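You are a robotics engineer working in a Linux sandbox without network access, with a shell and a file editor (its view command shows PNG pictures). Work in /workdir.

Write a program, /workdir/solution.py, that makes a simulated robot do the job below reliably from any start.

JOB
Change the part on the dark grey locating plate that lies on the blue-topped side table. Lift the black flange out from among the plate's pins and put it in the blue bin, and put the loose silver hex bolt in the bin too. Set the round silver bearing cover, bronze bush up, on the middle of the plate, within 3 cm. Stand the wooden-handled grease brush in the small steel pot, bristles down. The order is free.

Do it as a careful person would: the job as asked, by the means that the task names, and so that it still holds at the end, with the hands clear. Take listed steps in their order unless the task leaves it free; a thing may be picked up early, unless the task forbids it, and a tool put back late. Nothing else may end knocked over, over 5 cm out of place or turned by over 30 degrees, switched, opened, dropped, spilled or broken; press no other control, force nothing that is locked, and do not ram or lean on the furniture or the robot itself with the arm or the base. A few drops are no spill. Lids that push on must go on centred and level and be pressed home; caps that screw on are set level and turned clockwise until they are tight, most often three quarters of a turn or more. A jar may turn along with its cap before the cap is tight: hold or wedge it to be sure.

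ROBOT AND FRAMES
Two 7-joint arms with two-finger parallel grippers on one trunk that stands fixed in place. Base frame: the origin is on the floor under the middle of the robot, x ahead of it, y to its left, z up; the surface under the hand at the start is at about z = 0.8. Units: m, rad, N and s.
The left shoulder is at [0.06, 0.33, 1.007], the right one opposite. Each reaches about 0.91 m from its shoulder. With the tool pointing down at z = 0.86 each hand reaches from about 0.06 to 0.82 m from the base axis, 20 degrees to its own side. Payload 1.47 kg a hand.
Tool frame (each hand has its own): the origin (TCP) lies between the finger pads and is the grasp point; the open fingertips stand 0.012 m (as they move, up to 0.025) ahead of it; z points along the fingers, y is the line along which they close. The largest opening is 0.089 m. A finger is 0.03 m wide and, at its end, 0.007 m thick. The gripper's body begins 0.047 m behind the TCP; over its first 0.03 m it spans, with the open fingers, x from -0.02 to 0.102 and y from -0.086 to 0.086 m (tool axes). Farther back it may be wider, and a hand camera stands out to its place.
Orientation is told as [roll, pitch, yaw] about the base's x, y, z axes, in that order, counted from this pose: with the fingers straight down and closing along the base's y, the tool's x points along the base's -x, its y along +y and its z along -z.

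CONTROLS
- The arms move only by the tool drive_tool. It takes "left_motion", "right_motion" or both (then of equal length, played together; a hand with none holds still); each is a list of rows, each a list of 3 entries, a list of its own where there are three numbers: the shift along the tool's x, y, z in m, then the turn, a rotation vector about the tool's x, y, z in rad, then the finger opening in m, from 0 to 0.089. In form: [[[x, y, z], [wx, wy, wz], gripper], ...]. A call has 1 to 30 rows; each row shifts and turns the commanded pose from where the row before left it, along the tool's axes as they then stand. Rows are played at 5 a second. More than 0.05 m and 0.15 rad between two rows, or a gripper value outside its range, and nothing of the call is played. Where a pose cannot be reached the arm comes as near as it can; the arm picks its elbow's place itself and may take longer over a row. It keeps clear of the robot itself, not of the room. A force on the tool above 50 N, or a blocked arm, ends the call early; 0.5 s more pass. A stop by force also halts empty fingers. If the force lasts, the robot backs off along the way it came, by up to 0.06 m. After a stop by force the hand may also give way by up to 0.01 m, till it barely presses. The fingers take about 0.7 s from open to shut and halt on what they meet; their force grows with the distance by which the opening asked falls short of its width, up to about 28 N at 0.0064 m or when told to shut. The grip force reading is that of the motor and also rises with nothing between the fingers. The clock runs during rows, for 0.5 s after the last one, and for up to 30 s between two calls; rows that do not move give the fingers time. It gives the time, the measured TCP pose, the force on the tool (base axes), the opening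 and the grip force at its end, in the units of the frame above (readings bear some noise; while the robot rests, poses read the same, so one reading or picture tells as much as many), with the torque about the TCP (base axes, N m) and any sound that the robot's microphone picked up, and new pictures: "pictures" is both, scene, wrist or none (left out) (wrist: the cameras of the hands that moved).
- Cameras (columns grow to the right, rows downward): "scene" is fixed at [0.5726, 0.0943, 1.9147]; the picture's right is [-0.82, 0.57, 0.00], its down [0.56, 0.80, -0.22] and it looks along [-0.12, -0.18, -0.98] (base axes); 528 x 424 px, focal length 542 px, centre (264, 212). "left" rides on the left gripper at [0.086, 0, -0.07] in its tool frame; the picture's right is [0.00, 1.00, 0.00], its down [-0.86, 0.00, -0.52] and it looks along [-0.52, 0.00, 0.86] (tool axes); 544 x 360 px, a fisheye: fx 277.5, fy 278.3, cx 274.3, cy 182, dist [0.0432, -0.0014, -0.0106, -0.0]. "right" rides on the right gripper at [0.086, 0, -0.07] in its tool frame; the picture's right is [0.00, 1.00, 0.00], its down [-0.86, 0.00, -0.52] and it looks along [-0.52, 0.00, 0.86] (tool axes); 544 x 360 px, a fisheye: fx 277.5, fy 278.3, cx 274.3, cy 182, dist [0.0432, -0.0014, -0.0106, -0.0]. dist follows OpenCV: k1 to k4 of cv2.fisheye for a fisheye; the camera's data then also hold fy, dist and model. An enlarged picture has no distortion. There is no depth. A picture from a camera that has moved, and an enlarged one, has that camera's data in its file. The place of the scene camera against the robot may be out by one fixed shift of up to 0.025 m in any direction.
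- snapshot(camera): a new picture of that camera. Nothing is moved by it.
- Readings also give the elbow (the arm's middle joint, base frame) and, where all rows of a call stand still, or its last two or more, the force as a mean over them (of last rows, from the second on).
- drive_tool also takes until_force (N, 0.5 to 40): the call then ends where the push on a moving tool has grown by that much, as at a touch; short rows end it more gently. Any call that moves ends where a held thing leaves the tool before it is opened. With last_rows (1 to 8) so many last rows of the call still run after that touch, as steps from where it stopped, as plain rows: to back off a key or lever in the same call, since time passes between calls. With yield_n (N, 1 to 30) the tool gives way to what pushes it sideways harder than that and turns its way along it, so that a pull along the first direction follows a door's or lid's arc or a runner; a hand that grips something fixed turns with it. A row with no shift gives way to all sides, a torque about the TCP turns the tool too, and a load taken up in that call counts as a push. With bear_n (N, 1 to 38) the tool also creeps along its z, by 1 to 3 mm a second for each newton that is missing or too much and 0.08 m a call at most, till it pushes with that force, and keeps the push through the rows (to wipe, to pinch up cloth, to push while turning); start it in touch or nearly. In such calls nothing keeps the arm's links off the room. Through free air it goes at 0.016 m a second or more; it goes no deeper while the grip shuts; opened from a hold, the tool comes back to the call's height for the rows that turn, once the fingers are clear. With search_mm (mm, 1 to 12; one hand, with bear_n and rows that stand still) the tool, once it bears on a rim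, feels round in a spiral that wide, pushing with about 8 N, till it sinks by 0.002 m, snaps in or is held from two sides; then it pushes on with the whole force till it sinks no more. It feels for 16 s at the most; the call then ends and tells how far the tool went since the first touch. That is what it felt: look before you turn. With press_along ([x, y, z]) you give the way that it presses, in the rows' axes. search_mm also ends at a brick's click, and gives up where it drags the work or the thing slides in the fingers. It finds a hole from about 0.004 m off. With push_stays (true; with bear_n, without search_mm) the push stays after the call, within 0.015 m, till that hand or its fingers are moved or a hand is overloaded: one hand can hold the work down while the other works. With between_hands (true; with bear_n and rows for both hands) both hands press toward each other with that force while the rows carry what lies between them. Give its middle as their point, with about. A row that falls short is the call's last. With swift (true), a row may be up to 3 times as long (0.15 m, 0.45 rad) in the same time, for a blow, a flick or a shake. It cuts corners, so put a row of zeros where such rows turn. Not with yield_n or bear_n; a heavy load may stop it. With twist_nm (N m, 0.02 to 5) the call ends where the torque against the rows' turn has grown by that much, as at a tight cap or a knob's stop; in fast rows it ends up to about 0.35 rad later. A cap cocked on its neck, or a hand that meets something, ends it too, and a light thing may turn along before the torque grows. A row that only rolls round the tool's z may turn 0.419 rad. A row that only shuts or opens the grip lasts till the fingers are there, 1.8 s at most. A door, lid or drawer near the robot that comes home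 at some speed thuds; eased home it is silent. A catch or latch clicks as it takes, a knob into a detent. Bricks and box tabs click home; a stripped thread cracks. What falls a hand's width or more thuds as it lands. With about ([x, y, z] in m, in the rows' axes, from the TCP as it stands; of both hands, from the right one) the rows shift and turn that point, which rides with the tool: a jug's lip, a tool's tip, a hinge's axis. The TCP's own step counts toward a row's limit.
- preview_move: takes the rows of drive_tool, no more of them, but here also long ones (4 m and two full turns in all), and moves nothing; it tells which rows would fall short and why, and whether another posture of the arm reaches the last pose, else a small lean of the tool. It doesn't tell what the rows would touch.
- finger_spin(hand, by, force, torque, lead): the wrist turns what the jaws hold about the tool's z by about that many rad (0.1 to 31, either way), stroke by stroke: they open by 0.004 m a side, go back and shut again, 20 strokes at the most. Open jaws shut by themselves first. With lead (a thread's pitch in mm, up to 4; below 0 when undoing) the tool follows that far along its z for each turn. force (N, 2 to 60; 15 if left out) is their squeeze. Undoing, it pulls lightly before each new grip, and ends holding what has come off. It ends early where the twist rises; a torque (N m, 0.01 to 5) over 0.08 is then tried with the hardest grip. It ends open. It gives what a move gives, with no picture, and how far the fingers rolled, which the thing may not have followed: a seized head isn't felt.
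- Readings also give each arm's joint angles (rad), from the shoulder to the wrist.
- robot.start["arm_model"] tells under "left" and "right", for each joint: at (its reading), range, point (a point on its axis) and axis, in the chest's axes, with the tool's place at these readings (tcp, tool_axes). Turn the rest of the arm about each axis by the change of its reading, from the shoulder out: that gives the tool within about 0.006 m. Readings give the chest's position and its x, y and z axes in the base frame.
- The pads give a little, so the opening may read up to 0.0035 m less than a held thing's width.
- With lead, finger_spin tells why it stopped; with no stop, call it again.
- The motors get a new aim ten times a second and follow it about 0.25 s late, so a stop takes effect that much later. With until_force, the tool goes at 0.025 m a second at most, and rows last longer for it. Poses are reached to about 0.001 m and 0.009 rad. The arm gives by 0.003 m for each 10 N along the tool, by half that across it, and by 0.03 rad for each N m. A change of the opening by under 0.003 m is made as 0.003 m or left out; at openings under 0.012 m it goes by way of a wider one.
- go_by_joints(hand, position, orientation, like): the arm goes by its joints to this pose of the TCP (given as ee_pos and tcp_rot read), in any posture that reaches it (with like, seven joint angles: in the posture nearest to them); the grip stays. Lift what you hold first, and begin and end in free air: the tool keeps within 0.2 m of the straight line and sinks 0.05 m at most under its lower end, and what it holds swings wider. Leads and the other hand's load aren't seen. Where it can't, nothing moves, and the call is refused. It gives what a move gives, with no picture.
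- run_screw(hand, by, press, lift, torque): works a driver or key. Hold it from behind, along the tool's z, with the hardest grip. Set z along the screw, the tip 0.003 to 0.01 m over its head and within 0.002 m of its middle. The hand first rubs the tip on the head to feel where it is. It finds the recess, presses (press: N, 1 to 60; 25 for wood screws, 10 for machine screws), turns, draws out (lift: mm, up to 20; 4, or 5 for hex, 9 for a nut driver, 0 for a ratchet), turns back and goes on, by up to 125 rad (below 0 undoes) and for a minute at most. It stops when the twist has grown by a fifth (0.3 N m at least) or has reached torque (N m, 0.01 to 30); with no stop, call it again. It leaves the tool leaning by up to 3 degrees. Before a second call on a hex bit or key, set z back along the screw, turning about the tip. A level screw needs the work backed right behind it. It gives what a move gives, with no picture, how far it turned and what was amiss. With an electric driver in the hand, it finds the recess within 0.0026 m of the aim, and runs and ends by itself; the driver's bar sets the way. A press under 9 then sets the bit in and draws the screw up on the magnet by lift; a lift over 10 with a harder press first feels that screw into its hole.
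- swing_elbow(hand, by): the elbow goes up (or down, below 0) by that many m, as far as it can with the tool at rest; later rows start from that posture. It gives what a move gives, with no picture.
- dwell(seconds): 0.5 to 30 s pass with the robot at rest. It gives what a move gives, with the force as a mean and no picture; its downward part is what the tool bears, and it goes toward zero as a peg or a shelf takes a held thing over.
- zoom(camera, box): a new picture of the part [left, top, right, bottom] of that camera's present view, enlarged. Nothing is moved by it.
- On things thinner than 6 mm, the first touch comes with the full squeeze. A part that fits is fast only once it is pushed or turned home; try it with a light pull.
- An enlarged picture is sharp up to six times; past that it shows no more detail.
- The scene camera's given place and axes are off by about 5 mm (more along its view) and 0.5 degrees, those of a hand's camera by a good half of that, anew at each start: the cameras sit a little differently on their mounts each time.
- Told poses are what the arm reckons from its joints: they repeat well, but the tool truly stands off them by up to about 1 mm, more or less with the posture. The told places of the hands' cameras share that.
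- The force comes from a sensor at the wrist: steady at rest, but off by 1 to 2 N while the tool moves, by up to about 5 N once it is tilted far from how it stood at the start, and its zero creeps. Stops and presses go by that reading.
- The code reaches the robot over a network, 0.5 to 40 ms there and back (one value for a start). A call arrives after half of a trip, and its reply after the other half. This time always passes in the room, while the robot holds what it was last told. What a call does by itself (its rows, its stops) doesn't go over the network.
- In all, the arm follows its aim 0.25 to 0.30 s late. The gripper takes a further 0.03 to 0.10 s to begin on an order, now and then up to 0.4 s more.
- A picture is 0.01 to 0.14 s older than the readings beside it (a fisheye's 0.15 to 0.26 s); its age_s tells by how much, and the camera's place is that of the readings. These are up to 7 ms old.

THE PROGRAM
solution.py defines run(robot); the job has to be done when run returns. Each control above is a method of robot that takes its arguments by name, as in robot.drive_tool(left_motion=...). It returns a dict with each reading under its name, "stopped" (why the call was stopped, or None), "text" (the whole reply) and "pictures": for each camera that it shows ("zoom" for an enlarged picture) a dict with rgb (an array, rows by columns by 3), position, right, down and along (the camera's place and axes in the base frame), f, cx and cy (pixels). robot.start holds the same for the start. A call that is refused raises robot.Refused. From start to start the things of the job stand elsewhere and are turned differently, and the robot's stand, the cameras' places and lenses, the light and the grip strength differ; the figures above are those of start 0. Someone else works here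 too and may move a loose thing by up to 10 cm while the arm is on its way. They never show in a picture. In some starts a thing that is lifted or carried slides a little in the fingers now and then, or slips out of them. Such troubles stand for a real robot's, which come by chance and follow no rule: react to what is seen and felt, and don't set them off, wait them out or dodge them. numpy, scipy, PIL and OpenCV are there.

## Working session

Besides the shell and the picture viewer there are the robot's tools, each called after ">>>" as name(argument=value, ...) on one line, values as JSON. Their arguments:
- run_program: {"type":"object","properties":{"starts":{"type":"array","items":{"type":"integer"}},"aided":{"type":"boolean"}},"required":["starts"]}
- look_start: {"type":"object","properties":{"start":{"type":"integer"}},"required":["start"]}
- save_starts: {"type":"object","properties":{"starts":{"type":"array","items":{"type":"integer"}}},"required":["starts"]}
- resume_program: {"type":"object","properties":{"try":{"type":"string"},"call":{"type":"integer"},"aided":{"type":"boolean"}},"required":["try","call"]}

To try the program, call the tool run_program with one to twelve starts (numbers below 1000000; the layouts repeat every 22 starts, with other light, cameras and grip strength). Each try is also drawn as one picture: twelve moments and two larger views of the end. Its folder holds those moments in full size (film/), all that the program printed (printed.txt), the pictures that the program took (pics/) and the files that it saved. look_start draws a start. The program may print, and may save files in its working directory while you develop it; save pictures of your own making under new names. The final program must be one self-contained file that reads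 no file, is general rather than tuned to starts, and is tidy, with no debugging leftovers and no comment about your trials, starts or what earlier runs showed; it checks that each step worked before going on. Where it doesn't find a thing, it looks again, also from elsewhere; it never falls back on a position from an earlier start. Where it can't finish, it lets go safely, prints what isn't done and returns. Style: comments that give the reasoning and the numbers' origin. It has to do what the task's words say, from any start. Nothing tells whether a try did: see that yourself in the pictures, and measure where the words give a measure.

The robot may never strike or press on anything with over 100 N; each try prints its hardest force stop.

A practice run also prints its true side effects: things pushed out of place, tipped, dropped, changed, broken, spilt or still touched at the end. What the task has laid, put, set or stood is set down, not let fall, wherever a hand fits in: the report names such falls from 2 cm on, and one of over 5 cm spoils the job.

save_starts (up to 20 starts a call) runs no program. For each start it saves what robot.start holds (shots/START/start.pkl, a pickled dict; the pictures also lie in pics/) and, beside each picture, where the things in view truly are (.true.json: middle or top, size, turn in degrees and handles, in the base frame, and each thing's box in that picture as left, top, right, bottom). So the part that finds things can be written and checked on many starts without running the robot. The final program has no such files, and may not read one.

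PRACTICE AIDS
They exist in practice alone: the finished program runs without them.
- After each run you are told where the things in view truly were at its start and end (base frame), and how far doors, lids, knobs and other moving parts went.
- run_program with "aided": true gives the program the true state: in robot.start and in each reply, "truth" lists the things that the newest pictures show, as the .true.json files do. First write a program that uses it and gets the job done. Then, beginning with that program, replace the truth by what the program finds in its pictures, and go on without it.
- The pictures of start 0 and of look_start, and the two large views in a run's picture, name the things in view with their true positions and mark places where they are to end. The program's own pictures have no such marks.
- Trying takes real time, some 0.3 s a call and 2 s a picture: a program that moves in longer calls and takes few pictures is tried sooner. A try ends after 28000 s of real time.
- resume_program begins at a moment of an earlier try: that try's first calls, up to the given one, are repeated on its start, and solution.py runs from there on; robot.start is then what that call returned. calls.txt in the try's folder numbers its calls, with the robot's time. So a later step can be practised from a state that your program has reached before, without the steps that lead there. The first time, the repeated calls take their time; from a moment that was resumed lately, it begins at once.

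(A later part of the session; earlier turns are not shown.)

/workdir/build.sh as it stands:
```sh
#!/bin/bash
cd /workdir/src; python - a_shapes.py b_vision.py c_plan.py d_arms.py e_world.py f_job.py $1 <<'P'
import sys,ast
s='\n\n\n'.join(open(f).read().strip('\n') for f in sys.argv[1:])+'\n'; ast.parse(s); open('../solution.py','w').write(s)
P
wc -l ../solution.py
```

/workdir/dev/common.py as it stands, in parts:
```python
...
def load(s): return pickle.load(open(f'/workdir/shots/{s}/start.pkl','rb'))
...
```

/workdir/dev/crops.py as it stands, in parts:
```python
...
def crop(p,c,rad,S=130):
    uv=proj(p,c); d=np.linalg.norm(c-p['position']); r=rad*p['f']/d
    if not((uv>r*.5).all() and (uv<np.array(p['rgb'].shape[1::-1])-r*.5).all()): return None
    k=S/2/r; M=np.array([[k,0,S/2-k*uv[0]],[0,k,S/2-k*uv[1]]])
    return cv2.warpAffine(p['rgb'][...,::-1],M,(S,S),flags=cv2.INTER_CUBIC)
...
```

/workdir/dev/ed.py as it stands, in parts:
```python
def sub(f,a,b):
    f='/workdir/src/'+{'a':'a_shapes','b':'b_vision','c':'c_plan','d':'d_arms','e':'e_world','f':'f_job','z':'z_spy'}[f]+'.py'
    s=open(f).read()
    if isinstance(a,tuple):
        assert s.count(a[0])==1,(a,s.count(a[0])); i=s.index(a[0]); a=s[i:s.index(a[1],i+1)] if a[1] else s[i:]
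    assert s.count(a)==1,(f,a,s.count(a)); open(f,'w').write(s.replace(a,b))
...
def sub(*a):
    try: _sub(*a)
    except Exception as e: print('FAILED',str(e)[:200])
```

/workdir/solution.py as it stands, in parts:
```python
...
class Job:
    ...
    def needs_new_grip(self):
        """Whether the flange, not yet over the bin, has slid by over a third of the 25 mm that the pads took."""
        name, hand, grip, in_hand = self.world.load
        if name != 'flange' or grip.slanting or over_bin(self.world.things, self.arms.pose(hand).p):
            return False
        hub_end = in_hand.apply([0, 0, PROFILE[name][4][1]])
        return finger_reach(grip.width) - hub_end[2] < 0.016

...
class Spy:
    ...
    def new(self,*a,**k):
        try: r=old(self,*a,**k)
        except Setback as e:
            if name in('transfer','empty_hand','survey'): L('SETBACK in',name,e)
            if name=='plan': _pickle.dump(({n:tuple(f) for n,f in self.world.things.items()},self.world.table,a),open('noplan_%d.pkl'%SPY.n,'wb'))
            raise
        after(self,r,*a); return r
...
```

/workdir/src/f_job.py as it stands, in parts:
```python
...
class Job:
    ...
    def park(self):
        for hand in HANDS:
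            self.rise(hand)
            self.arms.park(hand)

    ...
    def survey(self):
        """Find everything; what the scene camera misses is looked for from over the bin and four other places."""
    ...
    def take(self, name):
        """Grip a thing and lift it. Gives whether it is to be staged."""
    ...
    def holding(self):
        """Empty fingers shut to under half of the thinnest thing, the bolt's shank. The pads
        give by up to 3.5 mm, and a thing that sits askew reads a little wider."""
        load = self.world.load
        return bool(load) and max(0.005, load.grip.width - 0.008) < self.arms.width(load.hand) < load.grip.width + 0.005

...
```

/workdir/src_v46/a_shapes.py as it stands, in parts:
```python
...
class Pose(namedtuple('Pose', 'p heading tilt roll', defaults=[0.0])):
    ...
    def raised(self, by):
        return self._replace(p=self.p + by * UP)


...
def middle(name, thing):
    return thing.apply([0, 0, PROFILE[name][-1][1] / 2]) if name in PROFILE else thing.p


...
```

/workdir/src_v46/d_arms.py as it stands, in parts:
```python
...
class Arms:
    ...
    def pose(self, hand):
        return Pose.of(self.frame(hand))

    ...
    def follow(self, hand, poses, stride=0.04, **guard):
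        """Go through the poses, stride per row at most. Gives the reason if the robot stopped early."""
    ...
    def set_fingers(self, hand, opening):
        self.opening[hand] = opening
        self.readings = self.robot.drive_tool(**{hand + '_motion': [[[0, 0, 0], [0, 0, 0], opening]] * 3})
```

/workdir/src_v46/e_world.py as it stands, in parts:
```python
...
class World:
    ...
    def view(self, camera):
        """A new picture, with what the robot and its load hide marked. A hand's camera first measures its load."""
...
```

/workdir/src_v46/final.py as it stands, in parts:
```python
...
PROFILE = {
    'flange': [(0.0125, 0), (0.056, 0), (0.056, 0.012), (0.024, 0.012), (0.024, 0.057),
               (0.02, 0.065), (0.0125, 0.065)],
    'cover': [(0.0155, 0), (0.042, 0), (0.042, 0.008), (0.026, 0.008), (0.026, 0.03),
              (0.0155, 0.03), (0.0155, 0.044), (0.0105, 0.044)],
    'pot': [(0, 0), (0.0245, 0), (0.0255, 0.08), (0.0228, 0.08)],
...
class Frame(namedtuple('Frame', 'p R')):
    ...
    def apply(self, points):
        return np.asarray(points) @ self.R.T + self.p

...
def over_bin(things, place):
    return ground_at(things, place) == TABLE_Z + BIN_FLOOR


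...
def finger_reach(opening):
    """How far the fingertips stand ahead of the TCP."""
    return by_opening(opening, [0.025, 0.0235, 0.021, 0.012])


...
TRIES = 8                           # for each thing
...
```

>>> run_program(starts=[121,157,232,154], aided=true)

```text
start 121: the program ran to its end; ended at 123 s after 70 calls; force stops 0; side effects: none; picture: runs/049_start121/film.png
truly, at the start (base frame, m): dark drive flange middle [0.78, -0.05, 0.846], turned -90.0 degrees; parts bin middle [0.5, 0.167, 0.862], turned -138.0 degrees; hex bolt middle [0.376, -0.007, 0.807], turned -90.0 degrees; bearing cover middle [0.403, -0.234, 0.815], turned 103.0 degrees; dark locating plate middle [0.78, -0.05, 0.846], turned -90.0 degrees; grease brush middle [0.36, -0.155, 0.811], turned -90.0 degrees; brush pot top [0.606, -0.195, 0.804], turned 30.0 degrees; bronze bush of cover one middle [0.403, -0.234, 0.834], slid to 0.0 (shut 0.0, open 0.014); brush pot middle [0.606, -0.195, 0.84], turned 30.0 degrees
truly, at the end (base frame, m): dark drive flange middle [0.518, 0.145, 0.836], turned -65.0 degrees; parts bin middle [0.5, 0.167, 0.862], turned -138.0 degrees; hex bolt middle [0.376, -0.007, 0.807], turned -90.0 degrees; bearing cover middle [0.403, -0.234, 0.815], turned 103.0 degrees; dark locating plate middle [0.78, -0.05, 0.846], turned -90.0 degrees; grease brush middle [0.36, -0.155, 0.811], turned -90.0 degrees; brush pot top [0.606, -0.195, 0.804], turned 30.0 degrees
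truly, parts that move: bronze bush of cover one slides from 0 (shut) to 14 (open) mm: 0 at the start, 0 to 0 on the way, 0 at the end
Setback: stopped in row 6 (right hand): the held thing left the tool

start 157: the program ran to its end; ended at 297 s after 174 calls; force stops 1, the hardest at 50 N; side effects: none; picture: runs/049_start157/film.png
truly, at the start (base frame, m): dark drive flange middle [0.78, -0.05, 0.846], turned -90.0 degrees; parts bin middle [0.45, 0.208, 0.862], turned 153.0 degrees; hex bolt middle [0.376, -0.007, 0.807], turned -90.0 degrees; bearing cover middle [0.585, -0.181, 0.815], turned -57.0 degrees; dark locating plate middle [0.78, -0.05, 0.846], turned -90.0 degrees; grease brush middle [0.36, -0.155, 0.811], turned -90.0 degrees; brush pot top [0.541, -0.055, 0.804], turned 85.0 degrees; brush pot middle [0.541, -0.055, 0.84], turned 85.0 degrees; bronze bush of cover one middle [0.585, -0.181, 0.834], slid to 0.0 (shut 0.0, open 0.014)
truly, at the end (base frame, m): dark drive flange middle [0.438, 0.187, 0.836], turned 85.0 degrees; parts bin middle [0.45, 0.208, 0.862], turned 153.0 degrees; hex bolt middle [0.376, -0.007, 0.807], turned -90.0 degrees; bearing cover middle [0.585, -0.181, 0.815], turned -57.0 degrees; dark locating plate middle [0.78, -0.05, 0.846], turned -90.0 degrees; grease brush middle [0.36, -0.155, 0.811], turned -90.0 degrees; brush pot top [0.541, -0.055, 0.804], turned 85.0 degrees
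truly, parts that move: bronze bush of cover one slides from 0 (shut) to 14 (open) mm: 0 at the start, 0 to 0 on the way, 0 at the end
Setback: the flange is not where it was
Setback: stopped in row 5 (right hand): the held thing left the tool
Setback: stopped in row 5 (right hand): the force on the tool passed its limit at 50 N (the readings are from after the stop)

start 232: the program ran to its end; ended at 159 s after 87 calls; force stops 0; side effects: none; picture: runs/049_start232/film.png
truly, at the start (base frame, m): dark drive flange middle [0.73, -0.05, 0.846], turned -90.0 degrees; parts bin middle [0.465, 0.218, 0.862], turned -18.0 degrees; hex bolt middle [0.326, -0.007, 0.807], turned -90.0 degrees; bearing cover middle [0.465, -0.194, 0.815], turned -43.0 degrees; dark locating plate middle [0.73, -0.05, 0.846], turned -90.0 degrees; grease brush middle [0.31, -0.155, 0.811], turned -90.0 degrees; brush pot top [0.535, 0.019, 0.804], turned -33.0 degrees; bronze bush of cover one middle [0.465, -0.194, 0.834], slid to 0.0 (shut 0.0, open 0.014); brush pot middle [0.535, 0.019, 0.84], turned -33.0 degrees
truly, at the end (base frame, m): dark drive flange middle [0.478, 0.253, 0.836], turned 35.0 degrees; parts bin middle [0.465, 0.218, 0.862], turned -18.0 degrees; hex bolt middle [0.326, -0.007, 0.807], turned -90.0 degrees; bearing cover middle [0.465, -0.194, 0.815], turned -43.0 degrees; dark locating plate middle [0.73, -0.05, 0.846], turned -90.0 degrees; grease brush middle [0.31, -0.155, 0.811], turned -90.0 degrees; brush pot top [0.535, 0.019, 0.804], turned -33.0 degrees
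truly, parts that move: bronze bush of cover one slides from 0 (shut) to 14 (open) mm: 0 at the start, 0 to 0 on the way, 0 at the end
Setback: stopped in row 1 (right hand): the held thing left the tool
Setback: the flange slipped out of the fingers

start 154: the program ran to its end; ended at 124 s after 73 calls; force stops 0; side effects: none; picture: runs/049_start154/film.png
truly, at the start (base frame, m): dark drive flange middle [0.73, -0.05, 0.846], turned -90.0 degrees; parts bin middle [0.401, 0.117, 0.862], turned -94.0 degrees; hex bolt middle [0.326, -0.007, 0.807], turned -90.0 degrees; bearing cover middle [0.494, -0.15, 0.815], turned 99.0 degrees; dark locating plate middle [0.73, -0.05, 0.846], turned -90.0 degrees; grease brush middle [0.31, -0.155, 0.811], turned -90.0 degrees; brush pot top [0.289, -0.085, 0.804], turned 129.0 degrees; brush pot middle [0.289, -0.085, 0.84], turned 129.0 degrees; bronze bush of cover one middle [0.494, -0.15, 0.834], slid to 0.0 (shut 0.0, open 0.014)
truly, at the end (base frame, m): dark drive flange middle [0.44, 0.116, 0.836], turned -65.0 degrees; parts bin middle [0.401, 0.117, 0.862], turned -94.0 degrees; hex bolt middle [0.326, -0.007, 0.807], turned -90.0 degrees; bearing cover middle [0.494, -0.15, 0.815], turned 99.0 degrees; dark locating plate middle [0.73, -0.05, 0.846], turned -90.0 degrees; grease brush middle [0.31, -0.155, 0.811], turned -90.0 degrees; brush pot top [0.289, -0.085, 0.804], turned 129.0 degrees
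truly, parts that move: bronze bush of cover one slides from 0 (shut) to 14 (open) mm: 0 at the start, 0 to 0 on the way, 0 at the end
Setback: stopped in row 7 (right hand): the held thing left the tool
```

```bash
cd /workdir; for s in 232 157; do echo == $s; grep -v -e fingers -e '  follow' -e SETBACK -e preview runs/049_start$s/log.txt | grep -v 'look [a-z]* flange' | sed 's/pla [0-9]* bin [0-9]* //; s/cov [0-9]* pot [0-9]* bru [0-9]* bol [0-9]* //' | cut -c1-170; done
```

```text
== 232
 10  20.1 survey pla 35!! bin 30!! fla 32!! cov 26!! pot 29!! bru 25!! bol 27!! missing [] []
 18  37.4 survey fla 5 missing [] []
 19  37.4 PLAN flange staged right room 20 h0 t27 r0 [ 0.731 -0.046  0.856] -> right room 20 h40 t27 r0 [ 0.433 -0.051  0.842]
 28  60.3 look right None *fla 2 [-0.017 -0.     0.034] 0.0462
 29  60.3   put True right room 20 h40 t26 r0 [ 0.435 -0.05   0.87 ]
 30  61.2 stop stopped in row 1 (right hand): the held thing left the tool; the commanded pose is now the [([0.7313, -0.0485, 0.9899], [-0.4, 0.1, 0.0], 0.0)]
 37  69.1 survey fla 6 missing [] []
 38  69.1 PLAN flange staged right room 20 h10 t20 r0 [ 0.729 -0.048  0.856] -> right room 20 h40 t20 r0 [ 0.434 -0.051  0.842]
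 47  93.0 look right None *fla 3 [-0.009 -0.     0.029] 0.0462
 48  93.0   put True right room 20 h40 t16 r0 [ 0.436 -0.05   0.863]
 52  99.1 look right None *fla 3 [-0.011  0.     0.036] 0.0462
 53 102.3 stop stopped in row 5 (right hand): the held thing left the tool; the commanded pose is now the [([0.439, -0.0463, 0.9698], [-0.2, -0.1, 0.1], 0.0)]
 60 110.0 survey fla 4 missing [] []
 61 110.0 PLAN flange  left room 20 h-40 t8 r0 [ 0.428 -0.047  0.854] -> left room 8 h20 t8 r0 [0.482 0.255 0.857]
 70 133.4 look left None *fla 3 [-0.008 -0.001  0.031] 0.0462
 71 133.4   put False left room 10 h20 t12 r0 [0.483 0.259 0.867]
 75 139.3 look left bin *fla 2 [-0.01  -0.001  0.038] 0.0462
 75 139.3   put False left room 8 h20 t11 r0 [0.482 0.254 0.874]
 77 145.7 look left bin *fla 2 [-0.01  -0.     0.039] 0.0462
 78 148.9 stop stopped in row 10 (left hand): the force on the tool changed by as much as was asked; the  [([0.4826, 0.2547, 0.8793], [0.0, 0.2, -12.1], 0.0462)]
 79 148.9 look left bin *fla 2 [-0.01  -0.     0.039] 0.0462
 79 148.9   put False left room 10 h20 t13 r0 [0.481 0.255 0.876]
 81 153.9 DONE flange
 87 158.9 survey fla 6 missing [] []
 87 158.9 END cpu 36
== 157
 10  19.9 survey pla 15!! bin 12!! fla 16!! cov 15!! pot 14!! bru 14!! bol 12!! missing [] []
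 18  37.0 survey fla 1 missing [] []
 19  37.0 PLAN flange staged right room 20 h0 t27 r0 [ 0.778 -0.049  0.856] -> right room 20 h90 t27 r0 [0.57  0.083 0.842]
 34  60.7 survey fla 2 missing [] []
 35  60.7 PLAN flange  right room 14 h20 t14 r0 [ 0.725 -0.074  0.868] -> right room 8 h20 t14 r0 [0.443 0.183 0.857]
 44  83.9 look right None *fla 1 [-0.012 -0.001  0.033] 0.0462
 44  83.9 NEW GRIP
 45  83.9   put True right room 20 h40 t10 r0 [0.575 0.073 0.867]
 48  87.2 stop stopped in row 5 (right hand): the held thing left the tool; the commanded pose is now the [([0.6302, -0.0389, 1.0154], [-0.1, -0.2, 0.1], 0.0)]
 55  95.5 survey fla 2 missing [] [('flange', [0.636, -0.069, 0.843], 12)]
 56  95.5 PLAN flange  right room 20 h10 t20 r0 [ 0.63  -0.068  0.86 ] -> right room 6 h120 t9 r0 [0.434 0.191 0.853]
 64 117.7 stop stopped in row 5 (right hand): the force on the tool passed its limit at 50 N (the reading [([0.6284, -0.0686, 0.8895], [0.1, -0.6, -12.0], 0.0462)]
 66 119.7 look right None *fla 1 [-0.006 -0.001  0.033] 0.0462
 67 119.7   put True right room 20 h70 t23 r0 [0.568 0.064 0.865]
 71 125.1 look right None *fla 1 [-0.006 -0.001  0.033] 0.0462
 73 131.3 look right None *fla 1 [-0.006 -0.001  0.033] 0.0462
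 74 134.5 stop stopped in row 12 (right hand): the force on the tool changed by as much as was asked; the [([0.5685, 0.063, 0.8685], [-0.2, 0.3, -8.4], 0.0462)]
 75 134.5 look right None *fla 1 [-0.006 -0.001  0.033] 0.0462
 84 148.0 survey fla 2 missing [] []
 85 148.0 PLAN flange  left room 20 h-40 t8 r0 [0.574 0.067 0.854] -> left room 8 h10 t8 r0 [0.44  0.182 0.857]
 94 170.6 look left None *fla 1 [-0.009 -0.     0.034] 0.0462
 94 170.6 NEW GRIP
 95 170.6   put True left room 20 h-20 t9 r0 [0.574 0.068 0.868]
 99 175.1 look left None *fla 1 [-0.01  -0.     0.035] 0.0462
101 181.3 look left None *fla 1 [-0.01  -0.     0.035] 0.0462
102 184.6 stop stopped in row 12 (left hand): the force on the tool changed by as much as was asked; the  [([0.5723, 0.0685, 0.8721], [-0.4, 0.0, -10.0], 0.0462)]
103 184.6 look left None *fla 1 [-0.011 -0.     0.036] 0.0462
105 189.4 DONE flange
111 195.6 survey fla 2 missing [] []
112 195.6 PLAN flange  left room 20 h-60 t8 r0 [0.571 0.066 0.854] -> left room 8 h0 t8 r0 [0.446 0.187 0.857]
121 219.3 look left None *fla 1 [-0.009 -0.     0.034] 0.0462
121 219.3 NEW GRIP
122 219.3   put True left room 20 h20 t9 r0 [0.574 0.071 0.868]
126 224.7 look left None *fla 2 [-0.01   0.     0.035] 0.0462
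128 230.8 look left None *fla 1 [-0.011  0.     0.036] 0.0462
129 234.3 stop stopped in row 13 (left hand): the force on the tool changed by as much as was asked; the  [([0.5733, 0.0711, 0.8723], [0.3, 0.0, -10.2], 0.0462)]
130 234.3 look left None *fla 1 [-0.011  0.     0.037] 0.0462
132 238.9 DONE flange
138 245.3 survey fla 2 missing [] []
139 245.3 PLAN flange  right room 20 h0 t8 r0 [0.574 0.07  0.854] -> right room 8 h20 t8 r0 [0.436 0.176 0.857]
148 269.6 look right None *fla 1 [-0.008 -0.001  0.03 ] 0.0462
149 269.6   put False right room 10 h10 t9 r0 [0.441 0.188 0.866]
153 273.7 look right bin *fla 1 [-0.009 -0.001  0.037] 0.0462
159 280.1 look right bin *fla 1 [-0.009 -0.001  0.039] 0.0462
160 284.3 stop stopped in row 12 (right hand): the force on the tool changed by as much as was asked; the [([0.4409, 0.1878, 0.8799], [0.2, 0.5, -10.1], 0.0462)]
165 284.3 look right bin *fla 1 [-0.011 -0.001  0.039] 0.0462
167 288.9 DONE flange
174 297.2 survey fla 4 missing [] []
174 297.2 END cpu 64
```

```bash
cd /workdir && cat > src/z_speed.py <<'E'
def run(robot):
    j = Job(robot); j.park(); j.world.survey(); a=j.arms; w=j.world
    j.lift=lambda:None
    j.take('flange'); load=w.load; h=load.hand; home=a.pose(h)
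    for s in (0.008,0.025,0.008,0.025,0.014,0.014,0.025,0.008):
        a.set_fingers(h,0.0); w.load=load; t=a.readings['time_s']
        st=a.follow(h,[home.raised(0.07)],stride=s); r=a.readings
        w.view(h); m=middle('flange',w.load.in_hand)-middle('flange',load.in_hand); d=np.linalg.norm(m)
        print(s,'slide',(m*1000).round(),'grip',r[h+'_grip_force'],r[h+'_width'],round(r['time_s']-t,1),st and st[:70])
        if not j.holding(): break
        a.follow(h,[home.raised(d+0.002)],stride=0.012)
        a.set_fingers(h,0.07); a.follow(h,[home],stride=0.02)
E
./build.sh z_speed.py
```

```text
1857 ../solution.py
```

>>> run_program(starts=[157,232], aided=true)

```text
start 157: the program ran to its end; ended at 48 s after 24 calls; force stops 0; side effects: none; picture: runs/050_start157/film.png
truly, at the start (base frame, m): dark drive flange middle [0.78, -0.05, 0.846], turned -90.0 degrees; parts bin middle [0.45, 0.208, 0.862], turned 153.0 degrees; hex bolt middle [0.376, -0.007, 0.807], turned -90.0 degrees; bearing cover middle [0.585, -0.181, 0.815], turned -57.0 degrees; dark locating plate middle [0.78, -0.05, 0.846], turned -90.0 degrees; grease brush middle [0.36, -0.155, 0.811], turned -90.0 degrees; brush pot top [0.541, -0.055, 0.804], turned 85.0 degrees; brush pot middle [0.541, -0.055, 0.84], turned 85.0 degrees; bronze bush of cover one middle [0.585, -0.181, 0.834], slid to 0.0 (shut 0.0, open 0.014)
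truly, at the end (base frame, m): dark drive flange middle [0.78, -0.048, 0.847], turned -85.0 degrees; parts bin middle [0.45, 0.208, 0.862], turned 153.0 degrees; hex bolt middle [0.376, -0.007, 0.807], turned -90.0 degrees; bearing cover middle [0.585, -0.181, 0.815], turned -57.0 degrees; dark locating plate middle [0.78, -0.05, 0.846], turned -90.0 degrees; grease brush middle [0.36, -0.155, 0.811], turned -90.0 degrees; brush pot top [0.541, -0.055, 0.804], turned 85.0 degrees; bronze bush of cover one middle [0.585, -0.181, 0.834], slid to 0.0 (shut 0.0, open 0.014); brush pot middle [0.541, -0.055, 0.84], turned 85.0 degrees
truly, parts that move: bronze bush of cover one slides from 0 (shut) to 14 (open) mm: 0 at the start, 0 to 0 on the way, 0 at the end
0.008 slide [0. 0. 0.] grip 16.7 0.0 2.6 stopped in row 11 (right hand): the held thing left the tool; the comm

start 232: the program ran to its end; ended at 131 s after 69 calls; force stops 0; side effects: none; picture: runs/050_start232/film.png
truly, at the start (base frame, m): dark drive flange middle [0.73, -0.05, 0.846], turned -90.0 degrees; parts bin middle [0.465, 0.218, 0.862], turned -18.0 degrees; hex bolt middle [0.326, -0.007, 0.807], turned -90.0 degrees; bearing cover middle [0.465, -0.194, 0.815], turned -43.0 degrees; dark locating plate middle [0.73, -0.05, 0.846], turned -90.0 degrees; grease brush middle [0.31, -0.155, 0.811], turned -90.0 degrees; brush pot top [0.535, 0.019, 0.804], turned -33.0 degrees; bronze bush of cover one middle [0.465, -0.194, 0.834], slid to 0.0 (shut 0.0, open 0.014); brush pot middle [0.535, 0.019, 0.84], turned -33.0 degrees
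truly, at the end (base frame, m): dark drive flange middle [0.734, -0.048, 0.847], turned -85.0 degrees; parts bin middle [0.465, 0.218, 0.862], turned -18.0 degrees; hex bolt middle [0.326, -0.007, 0.807], turned -90.0 degrees; bearing cover middle [0.465, -0.194, 0.815], turned -43.0 degrees; dark locating plate middle [0.73, -0.05, 0.846], turned -90.0 degrees; grease brush middle [0.31, -0.155, 0.811], turned -90.0 degrees; brush pot top [0.535, 0.019, 0.804], turned -33.0 degrees; brush pot middle [0.535, 0.019, 0.84], turned -33.0 degrees; bronze bush of cover one middle [0.465, -0.194, 0.834], slid to 0.0 (shut 0.0, open 0.014)
truly, parts that move: bronze bush of cover one slides from 0 (shut) to 14 (open) mm: 0 at the start, 0 to 0 on the way, 0 at the end
0.008 slide [-2.  0.  2.] grip 18.6 0.0462 3.8 None
0.025 slide [-1.  0. -2.] grip 20.9 0.0462 2.6 None
0.008 slide [1. 1. 1.] grip 21.0 0.0462 3.7 None
0.025 slide [1. 0. 1.] grip 21.0 0.0462 2.5 None
0.014 slide [2. 0. 0.] grip 20.8 0.0462 3.2 None
0.014 slide [3. 0. 1.] grip 21.4 0.0462 2.9 None
0.025 slide [4. 1. 1.] grip 21.1 0.0462 2.5 None
0.008 slide [ 3.  0. -2.] grip 20.5 0.0462 4.0 None
```

```bash
cd /workdir && cat > src/z_speed.py <<'E'
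def run(robot):
    j = Job(robot); a=j.arms; w=j.world; j.lift=lambda:None
    for s in (0.025,0.01,0.025,0.01,0.025,0.01):
        if not w.load:
            j.park(); w.survey(); j.take('flange'); load=w.load; h=load.hand; home=a.pose(h)
        else: a.set_fingers(h,0.0)
        w.load=load; t=a.readings['time_s']; g0=a.readings[h+'_grip_force']
        st=a.follow(h,[home.raised(0.135)],stride=s); r=a.readings
        w.view(h); m=middle('flange',w.load.in_hand)-middle('flange',load.in_hand); d=np.linalg.norm(m)
        print(s,'slide',(m*1000).round(),'grip',g0,r[h+'_grip_force'],r[h+'_width'],round(r['time_s']-t,1),st and st[:70])
        if not j.holding(): w.load=None; continue
        a.follow(h,[home.raised(d+0.002)],stride=0.012,until_force=10)
        a.set_fingers(h,0.07); a.follow(h,[home],stride=0.02)
E
./build.sh z_speed.py
```

```text
1858 ../solution.py
```

>>> run_program(starts=[157,232], aided=true)

```text
start 157: the program ran to its end; ended at 183 s after 90 calls; force stops 0; side effects: flange was dropped, not set down; dark drive flange was let fall 10 cm into its place; picture: runs/051_start157/film.png
truly, at the start (base frame, m): dark drive flange middle [0.78, -0.05, 0.846], turned -90.0 degrees; parts bin middle [0.45, 0.208, 0.862], turned 153.0 degrees; hex bolt middle [0.376, -0.007, 0.807], turned -90.0 degrees; bearing cover middle [0.585, -0.181, 0.815], turned -57.0 degrees; dark locating plate middle [0.78, -0.05, 0.846], turned -90.0 degrees; grease brush middle [0.36, -0.155, 0.811], turned -90.0 degrees; brush pot top [0.541, -0.055, 0.804], turned 85.0 degrees; brush pot middle [0.541, -0.055, 0.84], turned 85.0 degrees; bronze bush of cover one middle [0.585, -0.181, 0.834], slid to 0.0 (shut 0.0, open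 0.014)
truly, at the end (base frame, m): dark drive flange middle [0.74, -0.087, 0.846], turned -75.0 degrees; parts bin middle [0.45, 0.208, 0.862], turned 153.0 degrees; hex bolt middle [0.376, -0.007, 0.807], turned -90.0 degrees; bearing cover middle [0.585, -0.181, 0.815], turned -57.0 degrees; dark locating plate middle [0.78, -0.05, 0.846], turned -90.0 degrees; grease brush middle [0.36, -0.155, 0.811], turned -90.0 degrees; brush pot top [0.541, -0.055, 0.804], turned 85.0 degrees; bronze bush of cover one middle [0.585, -0.181, 0.834], slid to 0.0 (shut 0.0, open 0.014); brush pot middle [0.541, -0.055, 0.84], turned 85.0 degrees
truly, parts that move: bronze bush of cover one slides from 0 (shut) to 14 (open) mm: 0 at the start, 0 to 0 on the way, 0 at the end
0.025 slide [0. 0. 0.] grip 20.6 3.8 0.0 3.2 stopped in row 9 (right hand): the held thing left the tool; the comma
0.01 slide [-12.  -1.   9.] grip 20.7 20.8 0.0462 4.7 None
0.025 slide [0. 0. 0.] grip 21.4 21.3 0.0462 3.1 None
0.01 slide [0. 0. 0.] grip 20.8 20.8 0.0462 4.7 None
0.025 slide [0. 0. 0.] grip 21.1 15.4 0.0 1.8 stopped in row 6 (right hand): the held thing left the tool; the comma
0.01 slide [-2. -1.  6.] grip 21.0 20.5 0.0462 4.8 None

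start 232: the program ran to its end; ended at 143 s after 70 calls; force stops 0; side effects: flange was dropped, not set down; dark drive flange was let fall 10 cm into its place; picture: runs/051_start232/film.png
truly, at the start (base frame, m): dark drive flange middle [0.73, -0.05, 0.846], turned -90.0 degrees; parts bin middle [0.465, 0.218, 0.862], turned -18.0 degrees; hex bolt middle [0.326, -0.007, 0.807], turned -90.0 degrees; bearing cover middle [0.465, -0.194, 0.815], turned -43.0 degrees; dark locating plate middle [0.73, -0.05, 0.846], turned -90.0 degrees; grease brush middle [0.31, -0.155, 0.811], turned -90.0 degrees; brush pot top [0.535, 0.019, 0.804], turned -33.0 degrees; bronze bush of cover one middle [0.465, -0.194, 0.834], slid to 0.0 (shut 0.0, open 0.014); brush pot middle [0.535, 0.019, 0.84], turned -33.0 degrees
truly, at the end (base frame, m): dark drive flange middle [0.711, -0.067, 0.847], turned -84.0 degrees; parts bin middle [0.465, 0.218, 0.862], turned -18.0 degrees; hex bolt middle [0.326, -0.007, 0.807], turned -90.0 degrees; bearing cover middle [0.465, -0.194, 0.815], turned -43.0 degrees; dark locating plate middle [0.73, -0.05, 0.846], turned -90.0 degrees; grease brush middle [0.31, -0.155, 0.811], turned -90.0 degrees; brush pot top [0.535, 0.019, 0.804], turned -33.0 degrees; brush pot middle [0.535, 0.019, 0.84], turned -33.0 degrees; bronze bush of cover one middle [0.465, -0.194, 0.834], slid to 0.0 (shut 0.0, open 0.014)
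truly, parts that move: bronze bush of cover one slides from 0 (shut) to 14 (open) mm: 0 at the start, 0 to 0 on the way, 0 at the end
0.025 slide [-14.  -0.  27.] grip 20.8 5.5 0.0411 2.4 None
0.01 slide [0. 0. 0.] grip 7.6 7.3 0.0318 1.2 stopped in row 4 (right hand): the held thing left the tool; the comma
0.025 slide [-3.  0. 18.] grip 20.2 16.7 0.0462 2.5 None
0.01 slide [-2.  0. 17.] grip 20.7 20.6 0.0462 4.7 None
0.025 slide [1. 0. 4.] grip 21.3 19.8 0.0462 3.2 None
0.01 slide [2. 0. 0.] grip 20.6 21.0 0.0462 4.1 None
```

```bash
cd /workdir/dev && cat > /tmp/e6.py <<'E'
import sys; sys.path.insert(0,'/workdir/dev')
from ed import sub
sub('f',("    def needs_new_grip(self):","    def choose_set_down"),'''    def needs_new_grip(self):
        """Whether the flange, not yet over the bin, has slid by over a third
        of the 25 mm that the pads took, and there are tries to spare."""
        name, hand, grip, in_hand = self.world.load
        if name != 'flange' or grip.slanting or over_bin(self.world.things, self.arms.pose(hand).p):
            return False
        hub_end = in_hand.apply([0, 0, PROFILE[name][4][1]])
        return finger_reach(grip.width) - hub_end[2] < 0.016 and self.tries[name] < TRIES - 3

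''')
E
python /tmp/e6.py; cd .. && ./build.sh && python dev/lint.py; python -m pyflakes solution.py 2>&1 | head; mkdir -p src_v52 && cp src/*.py src_v52/ && cp solution.py src_v52/final.py; diff src_v46/final.py solution.py
```

```text
1844 ../solution.py
long []
blank runs [] trailing 0
python3.13: No module named pyflakes
969,970c969,972
<     """The points that the open hand passes through on its way to a grip, other than those straight above."""
<     hand = np.vstack(hand_parts(grip.enter, 0.004))
---
>     """The points that the open hand passes through on its way to a grip, other than those straight above.
>     The gap between the fingers counts too: they must not close on a wall along with the thing."""
>     gap = spaced((0, -grip.enter / 2, 0), (0, grip.enter / 2, 0), 0.002)
>     hand = np.vstack(hand_parts(grip.enter, 0.004) + [gap])
1428c1430,1431
<         self.staged, self.hemmed_in, self.pot_home, self.bin_moved = set(), Counter(), None, False
---
>         self.staged, self.hemmed_in, self.fell_in_try = set(), Counter(), {}
>         self.pot_home, self.bin_moved = None, False
1522a1526,1529
>         # A flange or cover that has fallen into its place may sit cocked, so one more try seats it by hand.
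>         # To a bolt or a toppled flange in the bin the hand can hardly get without pushing the bin about.
>         if self.fell_in_try.get(name) == self.tries[name] and name in ON_SIDE and is_upright(things[name]):
>             return False
1652c1659
<         del self.world.things[name]
---
>         del self.world.things[name], self.hemmed_in[name]
1680a1688,1696
>     def needs_new_grip(self):
>         """Whether the flange, not yet over the bin, has slid by over a third
>         of the 25 mm that the pads took, and there are tries to spare."""
>         name, hand, grip, in_hand = self.world.load
>         if name != 'flange' or grip.slanting or over_bin(self.world.things, self.arms.pose(hand).p):
>             return False
>         hub_end = in_hand.apply([0, 0, PROFILE[name][4][1]])
>         return finger_reach(grip.width) - hub_end[2] < 0.016 and self.tries[name] < TRIES - 3
> 
1709a1726
>             staged = staged or (not option and self.needs_new_grip())
1738c1755
<         _, hand, grip, _ = self.world.load
---
>         name, hand, grip, _ = self.world.load
1740a1758
>         self.fell_in_try.pop(name, None)
1764c1782
<         _, hand, grip, _ = self.world.load
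---
>         name, hand, grip, _ = self.world.load
1775c1793,1795
<         self.world.load = None
---
>         if self.world.load:
>             self.world.load = None
>             self.fell_in_try[name] = self.tries[name]
1822a1843,1844
>     for name in job.fell_in_try:
>         print(f'The {name} slipped out of the fingers and was not set down anew.')
```

>>> run_program(starts=[241,242,243,244,245,246,247,248,249,250])

```text
start 241: the program ran to its end; ended at 292 s after 177 calls; force stops 0; side effects: none; picture: runs/052_start241/film.png
truly, at the start (base frame, m): dark drive flange middle [0.73, -0.1, 0.846], turned -90.0 degrees; parts bin middle [0.573, 0.22, 0.862], turned -87.0 degrees; hex bolt middle [0.326, -0.057, 0.807], turned -90.0 degrees; bearing cover middle [0.516, -0.211, 0.815], turned 63.0 degrees; dark locating plate middle [0.73, -0.1, 0.846], turned -90.0 degrees; grease brush middle [0.31, -0.205, 0.811], turned -90.0 degrees; brush pot top [0.549, -0.052, 0.804], turned -73.0 degrees; bronze bush of cover one middle [0.516, -0.211, 0.834], slid to 0.0 (shut 0.0, open 0.014); brush pot middle [0.549, -0.052, 0.84], turned -73.0 degrees
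truly, at the end (base frame, m): dark drive flange middle [0.609, 0.222, 0.836], turned 24.0 degrees; parts bin middle [0.573, 0.22, 0.862], turned -87.0 degrees; hex bolt middle [0.505, 0.216, 0.811], turned -92.0 degrees; bearing cover middle [0.73, -0.1, 0.829], turned 72.0 degrees; dark locating plate middle [0.73, -0.1, 0.846], turned -90.0 degrees; grease brush middle [0.549, -0.052, 0.886], turned -31.0 degrees; brush pot top [0.549, -0.052, 0.804], turned -73.0 degrees
truly, parts that move: bronze bush of cover one slides from 0 (shut) to 14 (open) mm: 0 at the start, 0 to 0 on the way, 0 at the end

start 242: the program ran to its end; ended at 350 s after 196 calls; force stops 0; side effects: none; picture: runs/052_start242/film.png
truly, at the start (base frame, m): dark drive flange middle [0.73, -0.05, 0.846], turned -90.0 degrees; parts bin middle [0.401, 0.117, 0.862], turned -94.0 degrees; hex bolt middle [0.326, -0.007, 0.807], turned -90.0 degrees; bearing cover middle [0.494, -0.15, 0.815], turned 99.0 degrees; dark locating plate middle [0.73, -0.05, 0.846], turned -90.0 degrees; grease brush middle [0.31, -0.155, 0.811], turned -90.0 degrees; brush pot top [0.289, -0.085, 0.804], turned 129.0 degrees; brush pot middle [0.289, -0.085, 0.84], turned 129.0 degrees; bronze bush of cover one middle [0.494, -0.15, 0.834], slid to 0.0 (shut 0.0, open 0.014)
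truly, at the end (base frame, m): dark drive flange middle [0.43, 0.114, 0.836], turned -55.0 degrees; parts bin middle [0.401, 0.117, 0.862], turned -94.0 degrees; hex bolt middle [0.327, 0.123, 0.811], turned -82.0 degrees; bearing cover middle [0.729, -0.05, 0.829], turned 85.0 degrees; dark locating plate middle [0.73, -0.05, 0.846], turned -90.0 degrees; grease brush middle [0.289, -0.086, 0.886], turned -80.0 degrees; brush pot top [0.289, -0.085, 0.804], turned 129.0 degrees
truly, parts that move: bronze bush of cover one slides from 0 (shut) to 14 (open) mm: 0 at the start, 0 to 0 on the way, 0 at the end

start 243: the program ran to its end; ended at 302 s after 173 calls; force stops 0; side effects: none; picture: runs/052_start243/film.png
truly, at the start (base frame, m): dark drive flange middle [0.78, -0.05, 0.846], turned -90.0 degrees; parts bin middle [0.511, 0.217, 0.862], turned -14.0 degrees; hex bolt middle [0.376, -0.007, 0.807], turned -90.0 degrees; bearing cover middle [0.542, -0.203, 0.815], turned 16.0 degrees; dark locating plate middle [0.78, -0.05, 0.846], turned -90.0 degrees; grease brush middle [0.36, -0.155, 0.811], turned -90.0 degrees; brush pot top [0.591, 0.014, 0.804], turned 152.0 degrees; brush pot middle [0.591, 0.014, 0.84], turned 152.0 degrees; bronze bush of cover one middle [0.542, -0.203, 0.834], slid to 0.0 (shut 0.0, open 0.014)
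truly, at the end (base frame, m): dark drive flange middle [0.52, 0.254, 0.836], turned 15.0 degrees; parts bin middle [0.511, 0.217, 0.862], turned -14.0 degrees; hex bolt middle [0.495, 0.151, 0.811], turned -162.0 degrees; bearing cover middle [0.78, -0.051, 0.829], turned 56.0 degrees; dark locating plate middle [0.78, -0.05, 0.846], turned -90.0 degrees; grease brush middle [0.589, 0.014, 0.886], turned 140.0 degrees; brush pot top [0.591, 0.014, 0.804], turned 152.0 degrees
truly, parts that move: bronze bush of cover one slides from 0 (shut) to 14 (open) mm: 0 at the start, 0 to 0 on the way, 0 at the end

start 244: the program ran to its end; ended at 340 s after 195 calls; force stops 0; side effects: none; picture: runs/052_start244/film.png
truly, at the start (base frame, m): dark drive flange middle [0.78, -0.1, 0.846], turned -90.0 degrees; parts bin middle [0.481, 0.119, 0.862], turned 98.0 degrees; hex bolt middle [0.376, -0.057, 0.807], turned -90.0 degrees; bearing cover middle [0.574, -0.046, 0.815], turned 179.0 degrees; dark locating plate middle [0.78, -0.1, 0.846], turned -90.0 degrees; grease brush middle [0.36, -0.205, 0.811], turned -90.0 degrees; brush pot top [0.51, -0.135, 0.804], turned -6.0 degrees; brush pot middle [0.51, -0.135, 0.84], turned -6.0 degrees
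truly, at the end (base frame, m): dark drive flange middle [0.449, 0.116, 0.836], turned -85.0 degrees; parts bin middle [0.481, 0.119, 0.862], turned 98.0 degrees; hex bolt middle [0.55, 0.128, 0.811], turned -83.0 degrees; bearing cover middle [0.78, -0.099, 0.829], turned 109.0 degrees; dark locating plate middle [0.78, -0.1, 0.846], turned -90.0 degrees; grease brush middle [0.511, -0.135, 0.886], turned -35.0 degrees; brush pot top [0.51, -0.135, 0.804], turned -6.0 degrees
truly, parts that move: bronze bush of cover one slides from 0 (shut) to 14 (open) mm: 0 at the start, 0 to 0 on the way, 0 at the end
Setback: the flange could not be set down
Setback: stopped in row 10 (left hand): the held thing left the tool

start 245: the program ran to its end; ended at 386 s after 221 calls; force stops 0; side effects: none; picture: runs/052_start245/film.png
truly, at the start (base frame, m): dark drive flange middle [0.78, -0.05, 0.846], turned -90.0 degrees; parts bin middle [0.45, 0.208, 0.862], turned 153.0 degrees; hex bolt middle [0.376, -0.007, 0.807], turned -90.0 degrees; bearing cover middle [0.585, -0.181, 0.815], turned -57.0 degrees; dark locating plate middle [0.78, -0.05, 0.846], turned -90.0 degrees; grease brush middle [0.36, -0.155, 0.811], turned -90.0 degrees; brush pot top [0.541, -0.055, 0.804], turned 85.0 degrees; brush pot middle [0.541, -0.055, 0.84], turned 85.0 degrees; bronze bush of cover one middle [0.585, -0.181, 0.834], slid to 0.0 (shut 0.0, open 0.014)
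truly, at the end (base frame, m): dark drive flange middle [0.441, 0.18, 0.836], turned 24.0 degrees; parts bin middle [0.45, 0.208, 0.862], turned 153.0 degrees; hex bolt middle [0.482, 0.272, 0.811], turned -32.0 degrees; bearing cover middle [0.781, -0.049, 0.829], turned -25.0 degrees; dark locating plate middle [0.78, -0.05, 0.846], turned -90.0 degrees; grease brush middle [0.545, -0.052, 0.886], turned -32.0 degrees; brush pot top [0.541, -0.055, 0.804], turned 85.0 degrees
truly, parts that move: bronze bush of cover one slides from 0 (shut) to 14 (open) mm: 0 at the start, 0 to 0 on the way, 0 at the end
Setback: stopped in row 6 (right hand): the held thing left the tool

start 246: the program ran to its end; ended at 334 s after 190 calls; force stops 0; side effects: none; picture: runs/052_start246/film.png
truly, at the start (base frame, m): dark drive flange middle [0.78, -0.05, 0.846], turned -90.0 degrees; parts bin middle [0.535, 0.235, 0.862], turned 107.0 degrees; hex bolt middle [0.376, -0.007, 0.807], turned -90.0 degrees; bearing cover middle [0.579, -0.149, 0.815], turned -46.0 degrees; dark locating plate middle [0.78, -0.05, 0.846], turned -90.0 degrees; grease brush middle [0.36, -0.155, 0.811], turned -90.0 degrees; brush pot top [0.577, -0.005, 0.804], turned -145.0 degrees; bronze bush of cover one middle [0.579, -0.149, 0.834], slid to 0.0 (shut 0.0, open 0.014); brush pot middle [0.577, -0.005, 0.84], turned -145.0 degrees
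truly, at the end (base frame, m): dark drive flange middle [0.515, 0.226, 0.836], turned -45.0 degrees; parts bin middle [0.535, 0.235, 0.862], turned 107.0 degrees; hex bolt middle [0.603, 0.257, 0.811], turned -92.0 degrees; bearing cover middle [0.78, -0.049, 0.829], turned -19.0 degrees; dark locating plate middle [0.78, -0.05, 0.846], turned -90.0 degrees; grease brush middle [0.576, -0.003, 0.886], turned 128.0 degrees; brush pot top [0.577, -0.005, 0.804], turned -145.0 degrees
truly, parts that move: bronze bush of cover one slides from 0 (shut) to 14 (open) mm: 0 at the start, 0 to 0 on the way, 0 at the end
Setback: stopped in row 5 (left hand): the held thing left the tool

start 247: the program ran to its end; ended at 318 s after 183 calls; force stops 0; side effects: none; picture: runs/052_start247/film.png
truly, at the start (base frame, m): dark drive flange middle [0.73, -0.1, 0.846], turned -90.0 degrees; parts bin middle [0.37, 0.117, 0.862], turned -49.0 degrees; hex bolt middle [0.326, -0.057, 0.807], turned -90.0 degrees; bearing cover middle [0.478, -0.271, 0.815], turned 113.0 degrees; dark locating plate middle [0.73, -0.1, 0.846], turned -90.0 degrees; grease brush middle [0.31, -0.205, 0.811], turned -90.0 degrees; brush pot top [0.534, -0.132, 0.804], turned -141.0 degrees; bronze bush of cover one middle [0.478, -0.271, 0.834], slid to 0.0 (shut 0.0, open 0.014); brush pot middle [0.534, -0.132, 0.84], turned -141.0 degrees
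truly, at the end (base frame, m): dark drive flange middle [0.388, 0.132, 0.836], turned -165.0 degrees; parts bin middle [0.37, 0.117, 0.862], turned -49.0 degrees; hex bolt middle [0.313, 0.066, 0.811], turned 130.0 degrees; bearing cover middle [0.73, -0.101, 0.829], turned 124.0 degrees; dark locating plate middle [0.73, -0.1, 0.846], turned -90.0 degrees; grease brush middle [0.533, -0.132, 0.886], turned -32.0 degrees; brush pot top [0.534, -0.132, 0.804], turned -141.0 degrees
truly, parts that move: bronze bush of cover one slides from 0 (shut) to 14 (open) mm: 0 at the start, 0 to 0 on the way, 0 at the end

start 248: the program ran to its end; ended at 306 s after 180 calls; force stops 0; side effects: none; picture: runs/052_start248/film.png
truly, at the start (base frame, m): dark drive flange middle [0.73, -0.1, 0.846], turned -90.0 degrees; parts bin middle [0.473, 0.211, 0.862], turned 95.0 degrees; hex bolt middle [0.326, -0.057, 0.807], turned -90.0 degrees; bearing cover middle [0.483, -0.172, 0.815], turned -148.0 degrees; dark locating plate middle [0.73, -0.1, 0.846], turned -90.0 degrees; grease brush middle [0.31, -0.205, 0.811], turned -90.0 degrees; brush pot top [0.508, -0.053, 0.804], turned -19.0 degrees; brush pot middle [0.508, -0.053, 0.84], turned -19.0 degrees; bronze bush of cover one middle [0.483, -0.172, 0.834], slid to 0.0 (shut 0.0, open 0.014)
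truly, at the end (base frame, m): dark drive flange middle [0.441, 0.211, 0.836], turned -55.0 degrees; parts bin middle [0.473, 0.211, 0.862], turned 95.0 degrees; hex bolt middle [0.542, 0.216, 0.811], turned -102.0 degrees; bearing cover middle [0.73, -0.099, 0.829], turned -146.0 degrees; dark locating plate middle [0.73, -0.1, 0.846], turned -90.0 degrees; grease brush middle [0.507, -0.05, 0.886], turned 21.0 degrees; brush pot top [0.508, -0.053, 0.804], turned -19.0 degrees
truly, parts that move: bronze bush of cover one slides from 0 (shut) to 14 (open) mm: 0 at the start, 0 to 0 on the way, 0 at the end
Setback: the pose was not reached

start 249: the program ran to its end; ended at 260 s after 157 calls; force stops 0; side effects: none; picture: runs/052_start249/film.png
truly, at the start (base frame, m): dark drive flange middle [0.73, -0.1, 0.846], turned -90.0 degrees; parts bin middle [0.452, 0.16, 0.862], turned -34.0 degrees; hex bolt middle [0.326, -0.057, 0.807], turned -90.0 degrees; bearing cover middle [0.506, -0.226, 0.815], turned 87.0 degrees; dark locating plate middle [0.73, -0.1, 0.846], turned -90.0 degrees; grease brush middle [0.31, -0.205, 0.811], turned -90.0 degrees; brush pot top [0.464, -0.099, 0.804], turned 111.0 degrees; bronze bush of cover one middle [0.506, -0.226, 0.834], slid to 0.0 (shut 0.0, open 0.014); brush pot middle [0.464, -0.099, 0.84], turned 111.0 degrees
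truly, at the end (base frame, m): dark drive flange middle [0.47, 0.184, 0.836], turned -5.0 degrees; parts bin middle [0.452, 0.16, 0.862], turned -34.0 degrees; hex bolt middle [0.41, 0.097, 0.811], turned -32.0 degrees; bearing cover middle [0.729, -0.102, 0.829], turned 31.0 degrees; dark locating plate middle [0.73, -0.1, 0.846], turned -90.0 degrees; grease brush middle [0.467, -0.099, 0.886], turned -53.0 degrees; brush pot top [0.464, -0.099, 0.804], turned 111.0 degrees
truly, parts that move: bronze bush of cover one slides from 0 (shut) to 14 (open) mm: 0 at the start, 0 to 0 on the way, 0 at the end

start 250: the program ran to its end; ended at 362 s after 203 calls; force stops 0; side effects: none; picture: runs/052_start250/film.png
truly, at the start (base frame, m): dark drive flange middle [0.78, -0.05, 0.846], turned -90.0 degrees; parts bin middle [0.488, 0.222, 0.862], turned 108.0 degrees; hex bolt middle [0.376, -0.007, 0.807], turned -90.0 degrees; bearing cover middle [0.572, -0.213, 0.815], turned 104.0 degrees; dark locating plate middle [0.78, -0.05, 0.846], turned -90.0 degrees; grease brush middle [0.36, -0.155, 0.811], turned -90.0 degrees; brush pot top [0.567, -0.033, 0.804], turned -143.0 degrees; bronze bush of cover one middle [0.572, -0.213, 0.834], slid to 0.0 (shut 0.0, open 0.014); brush pot middle [0.567, -0.033, 0.84], turned -143.0 degrees
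truly, at the end (base frame, m): dark drive flange middle [0.468, 0.209, 0.836], turned -23.0 degrees; parts bin middle [0.488, 0.222, 0.862], turned 108.0 degrees; hex bolt middle [0.557, 0.236, 0.811], turned -82.0 degrees; bearing cover middle [0.78, -0.051, 0.829], turned 133.0 degrees; dark locating plate middle [0.78, -0.05, 0.846], turned -90.0 degrees; grease brush middle [0.568, -0.032, 0.886], turned -30.0 degrees; brush pot top [0.567, -0.033, 0.804], turned -143.0 degrees
truly, parts that move: bronze bush of cover one slides from 0 (shut) to 14 (open) mm: 0 at the start, 0 to 0 on the way, 0 at the end
Setback: stopped in row 6 (left hand): the held thing left the tool
Setback: stopped in row 8 (left hand): the held thing left the tool
```

```bash
cd /workdir && cmp solution.py runs/052_start250/solution.py && echo "tested file" ; grep -n -i -E 'truth|open\(|pickle|debug|trial|start [0-9]|TODO' solution.py; python - <<'E'
from PIL import Image, ImageDraw
import glob, numpy as np
o=Image.new('RGB',(1600,1200))
for i,s in enumerate(range(241,251)):
    z=sorted(glob.glob('runs/052_start%d/pics/*_zoom.png'%s))[-4:]; t=[np.array(Image.open(f).convert('RGB')) for f in z]
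    im=np.vstack([np.hstack(t[:2]),np.hstack(t[2:])])
    import json; c=json.load(open(z[0][:-3]+'json')); d=np.array([.6,.03,.83])-c['position']
    u=c['cx']+c['f']*(d@c['right'])/(d@c['along']); v=c['cy']+c['f']*(d@c['down'])/(d@c['along'])
    m=Image.fromarray(im).crop((u-320,v-320,u+320,v+320)).resize((400,400),Image.LANCZOS); ImageDraw.Draw(m).text((4,4),str(s),fill='red'); o.paste(m,(400*(i%4),400*(i//4)))
o.save('view/ends_052.png')
E
```

```text
tested file
```

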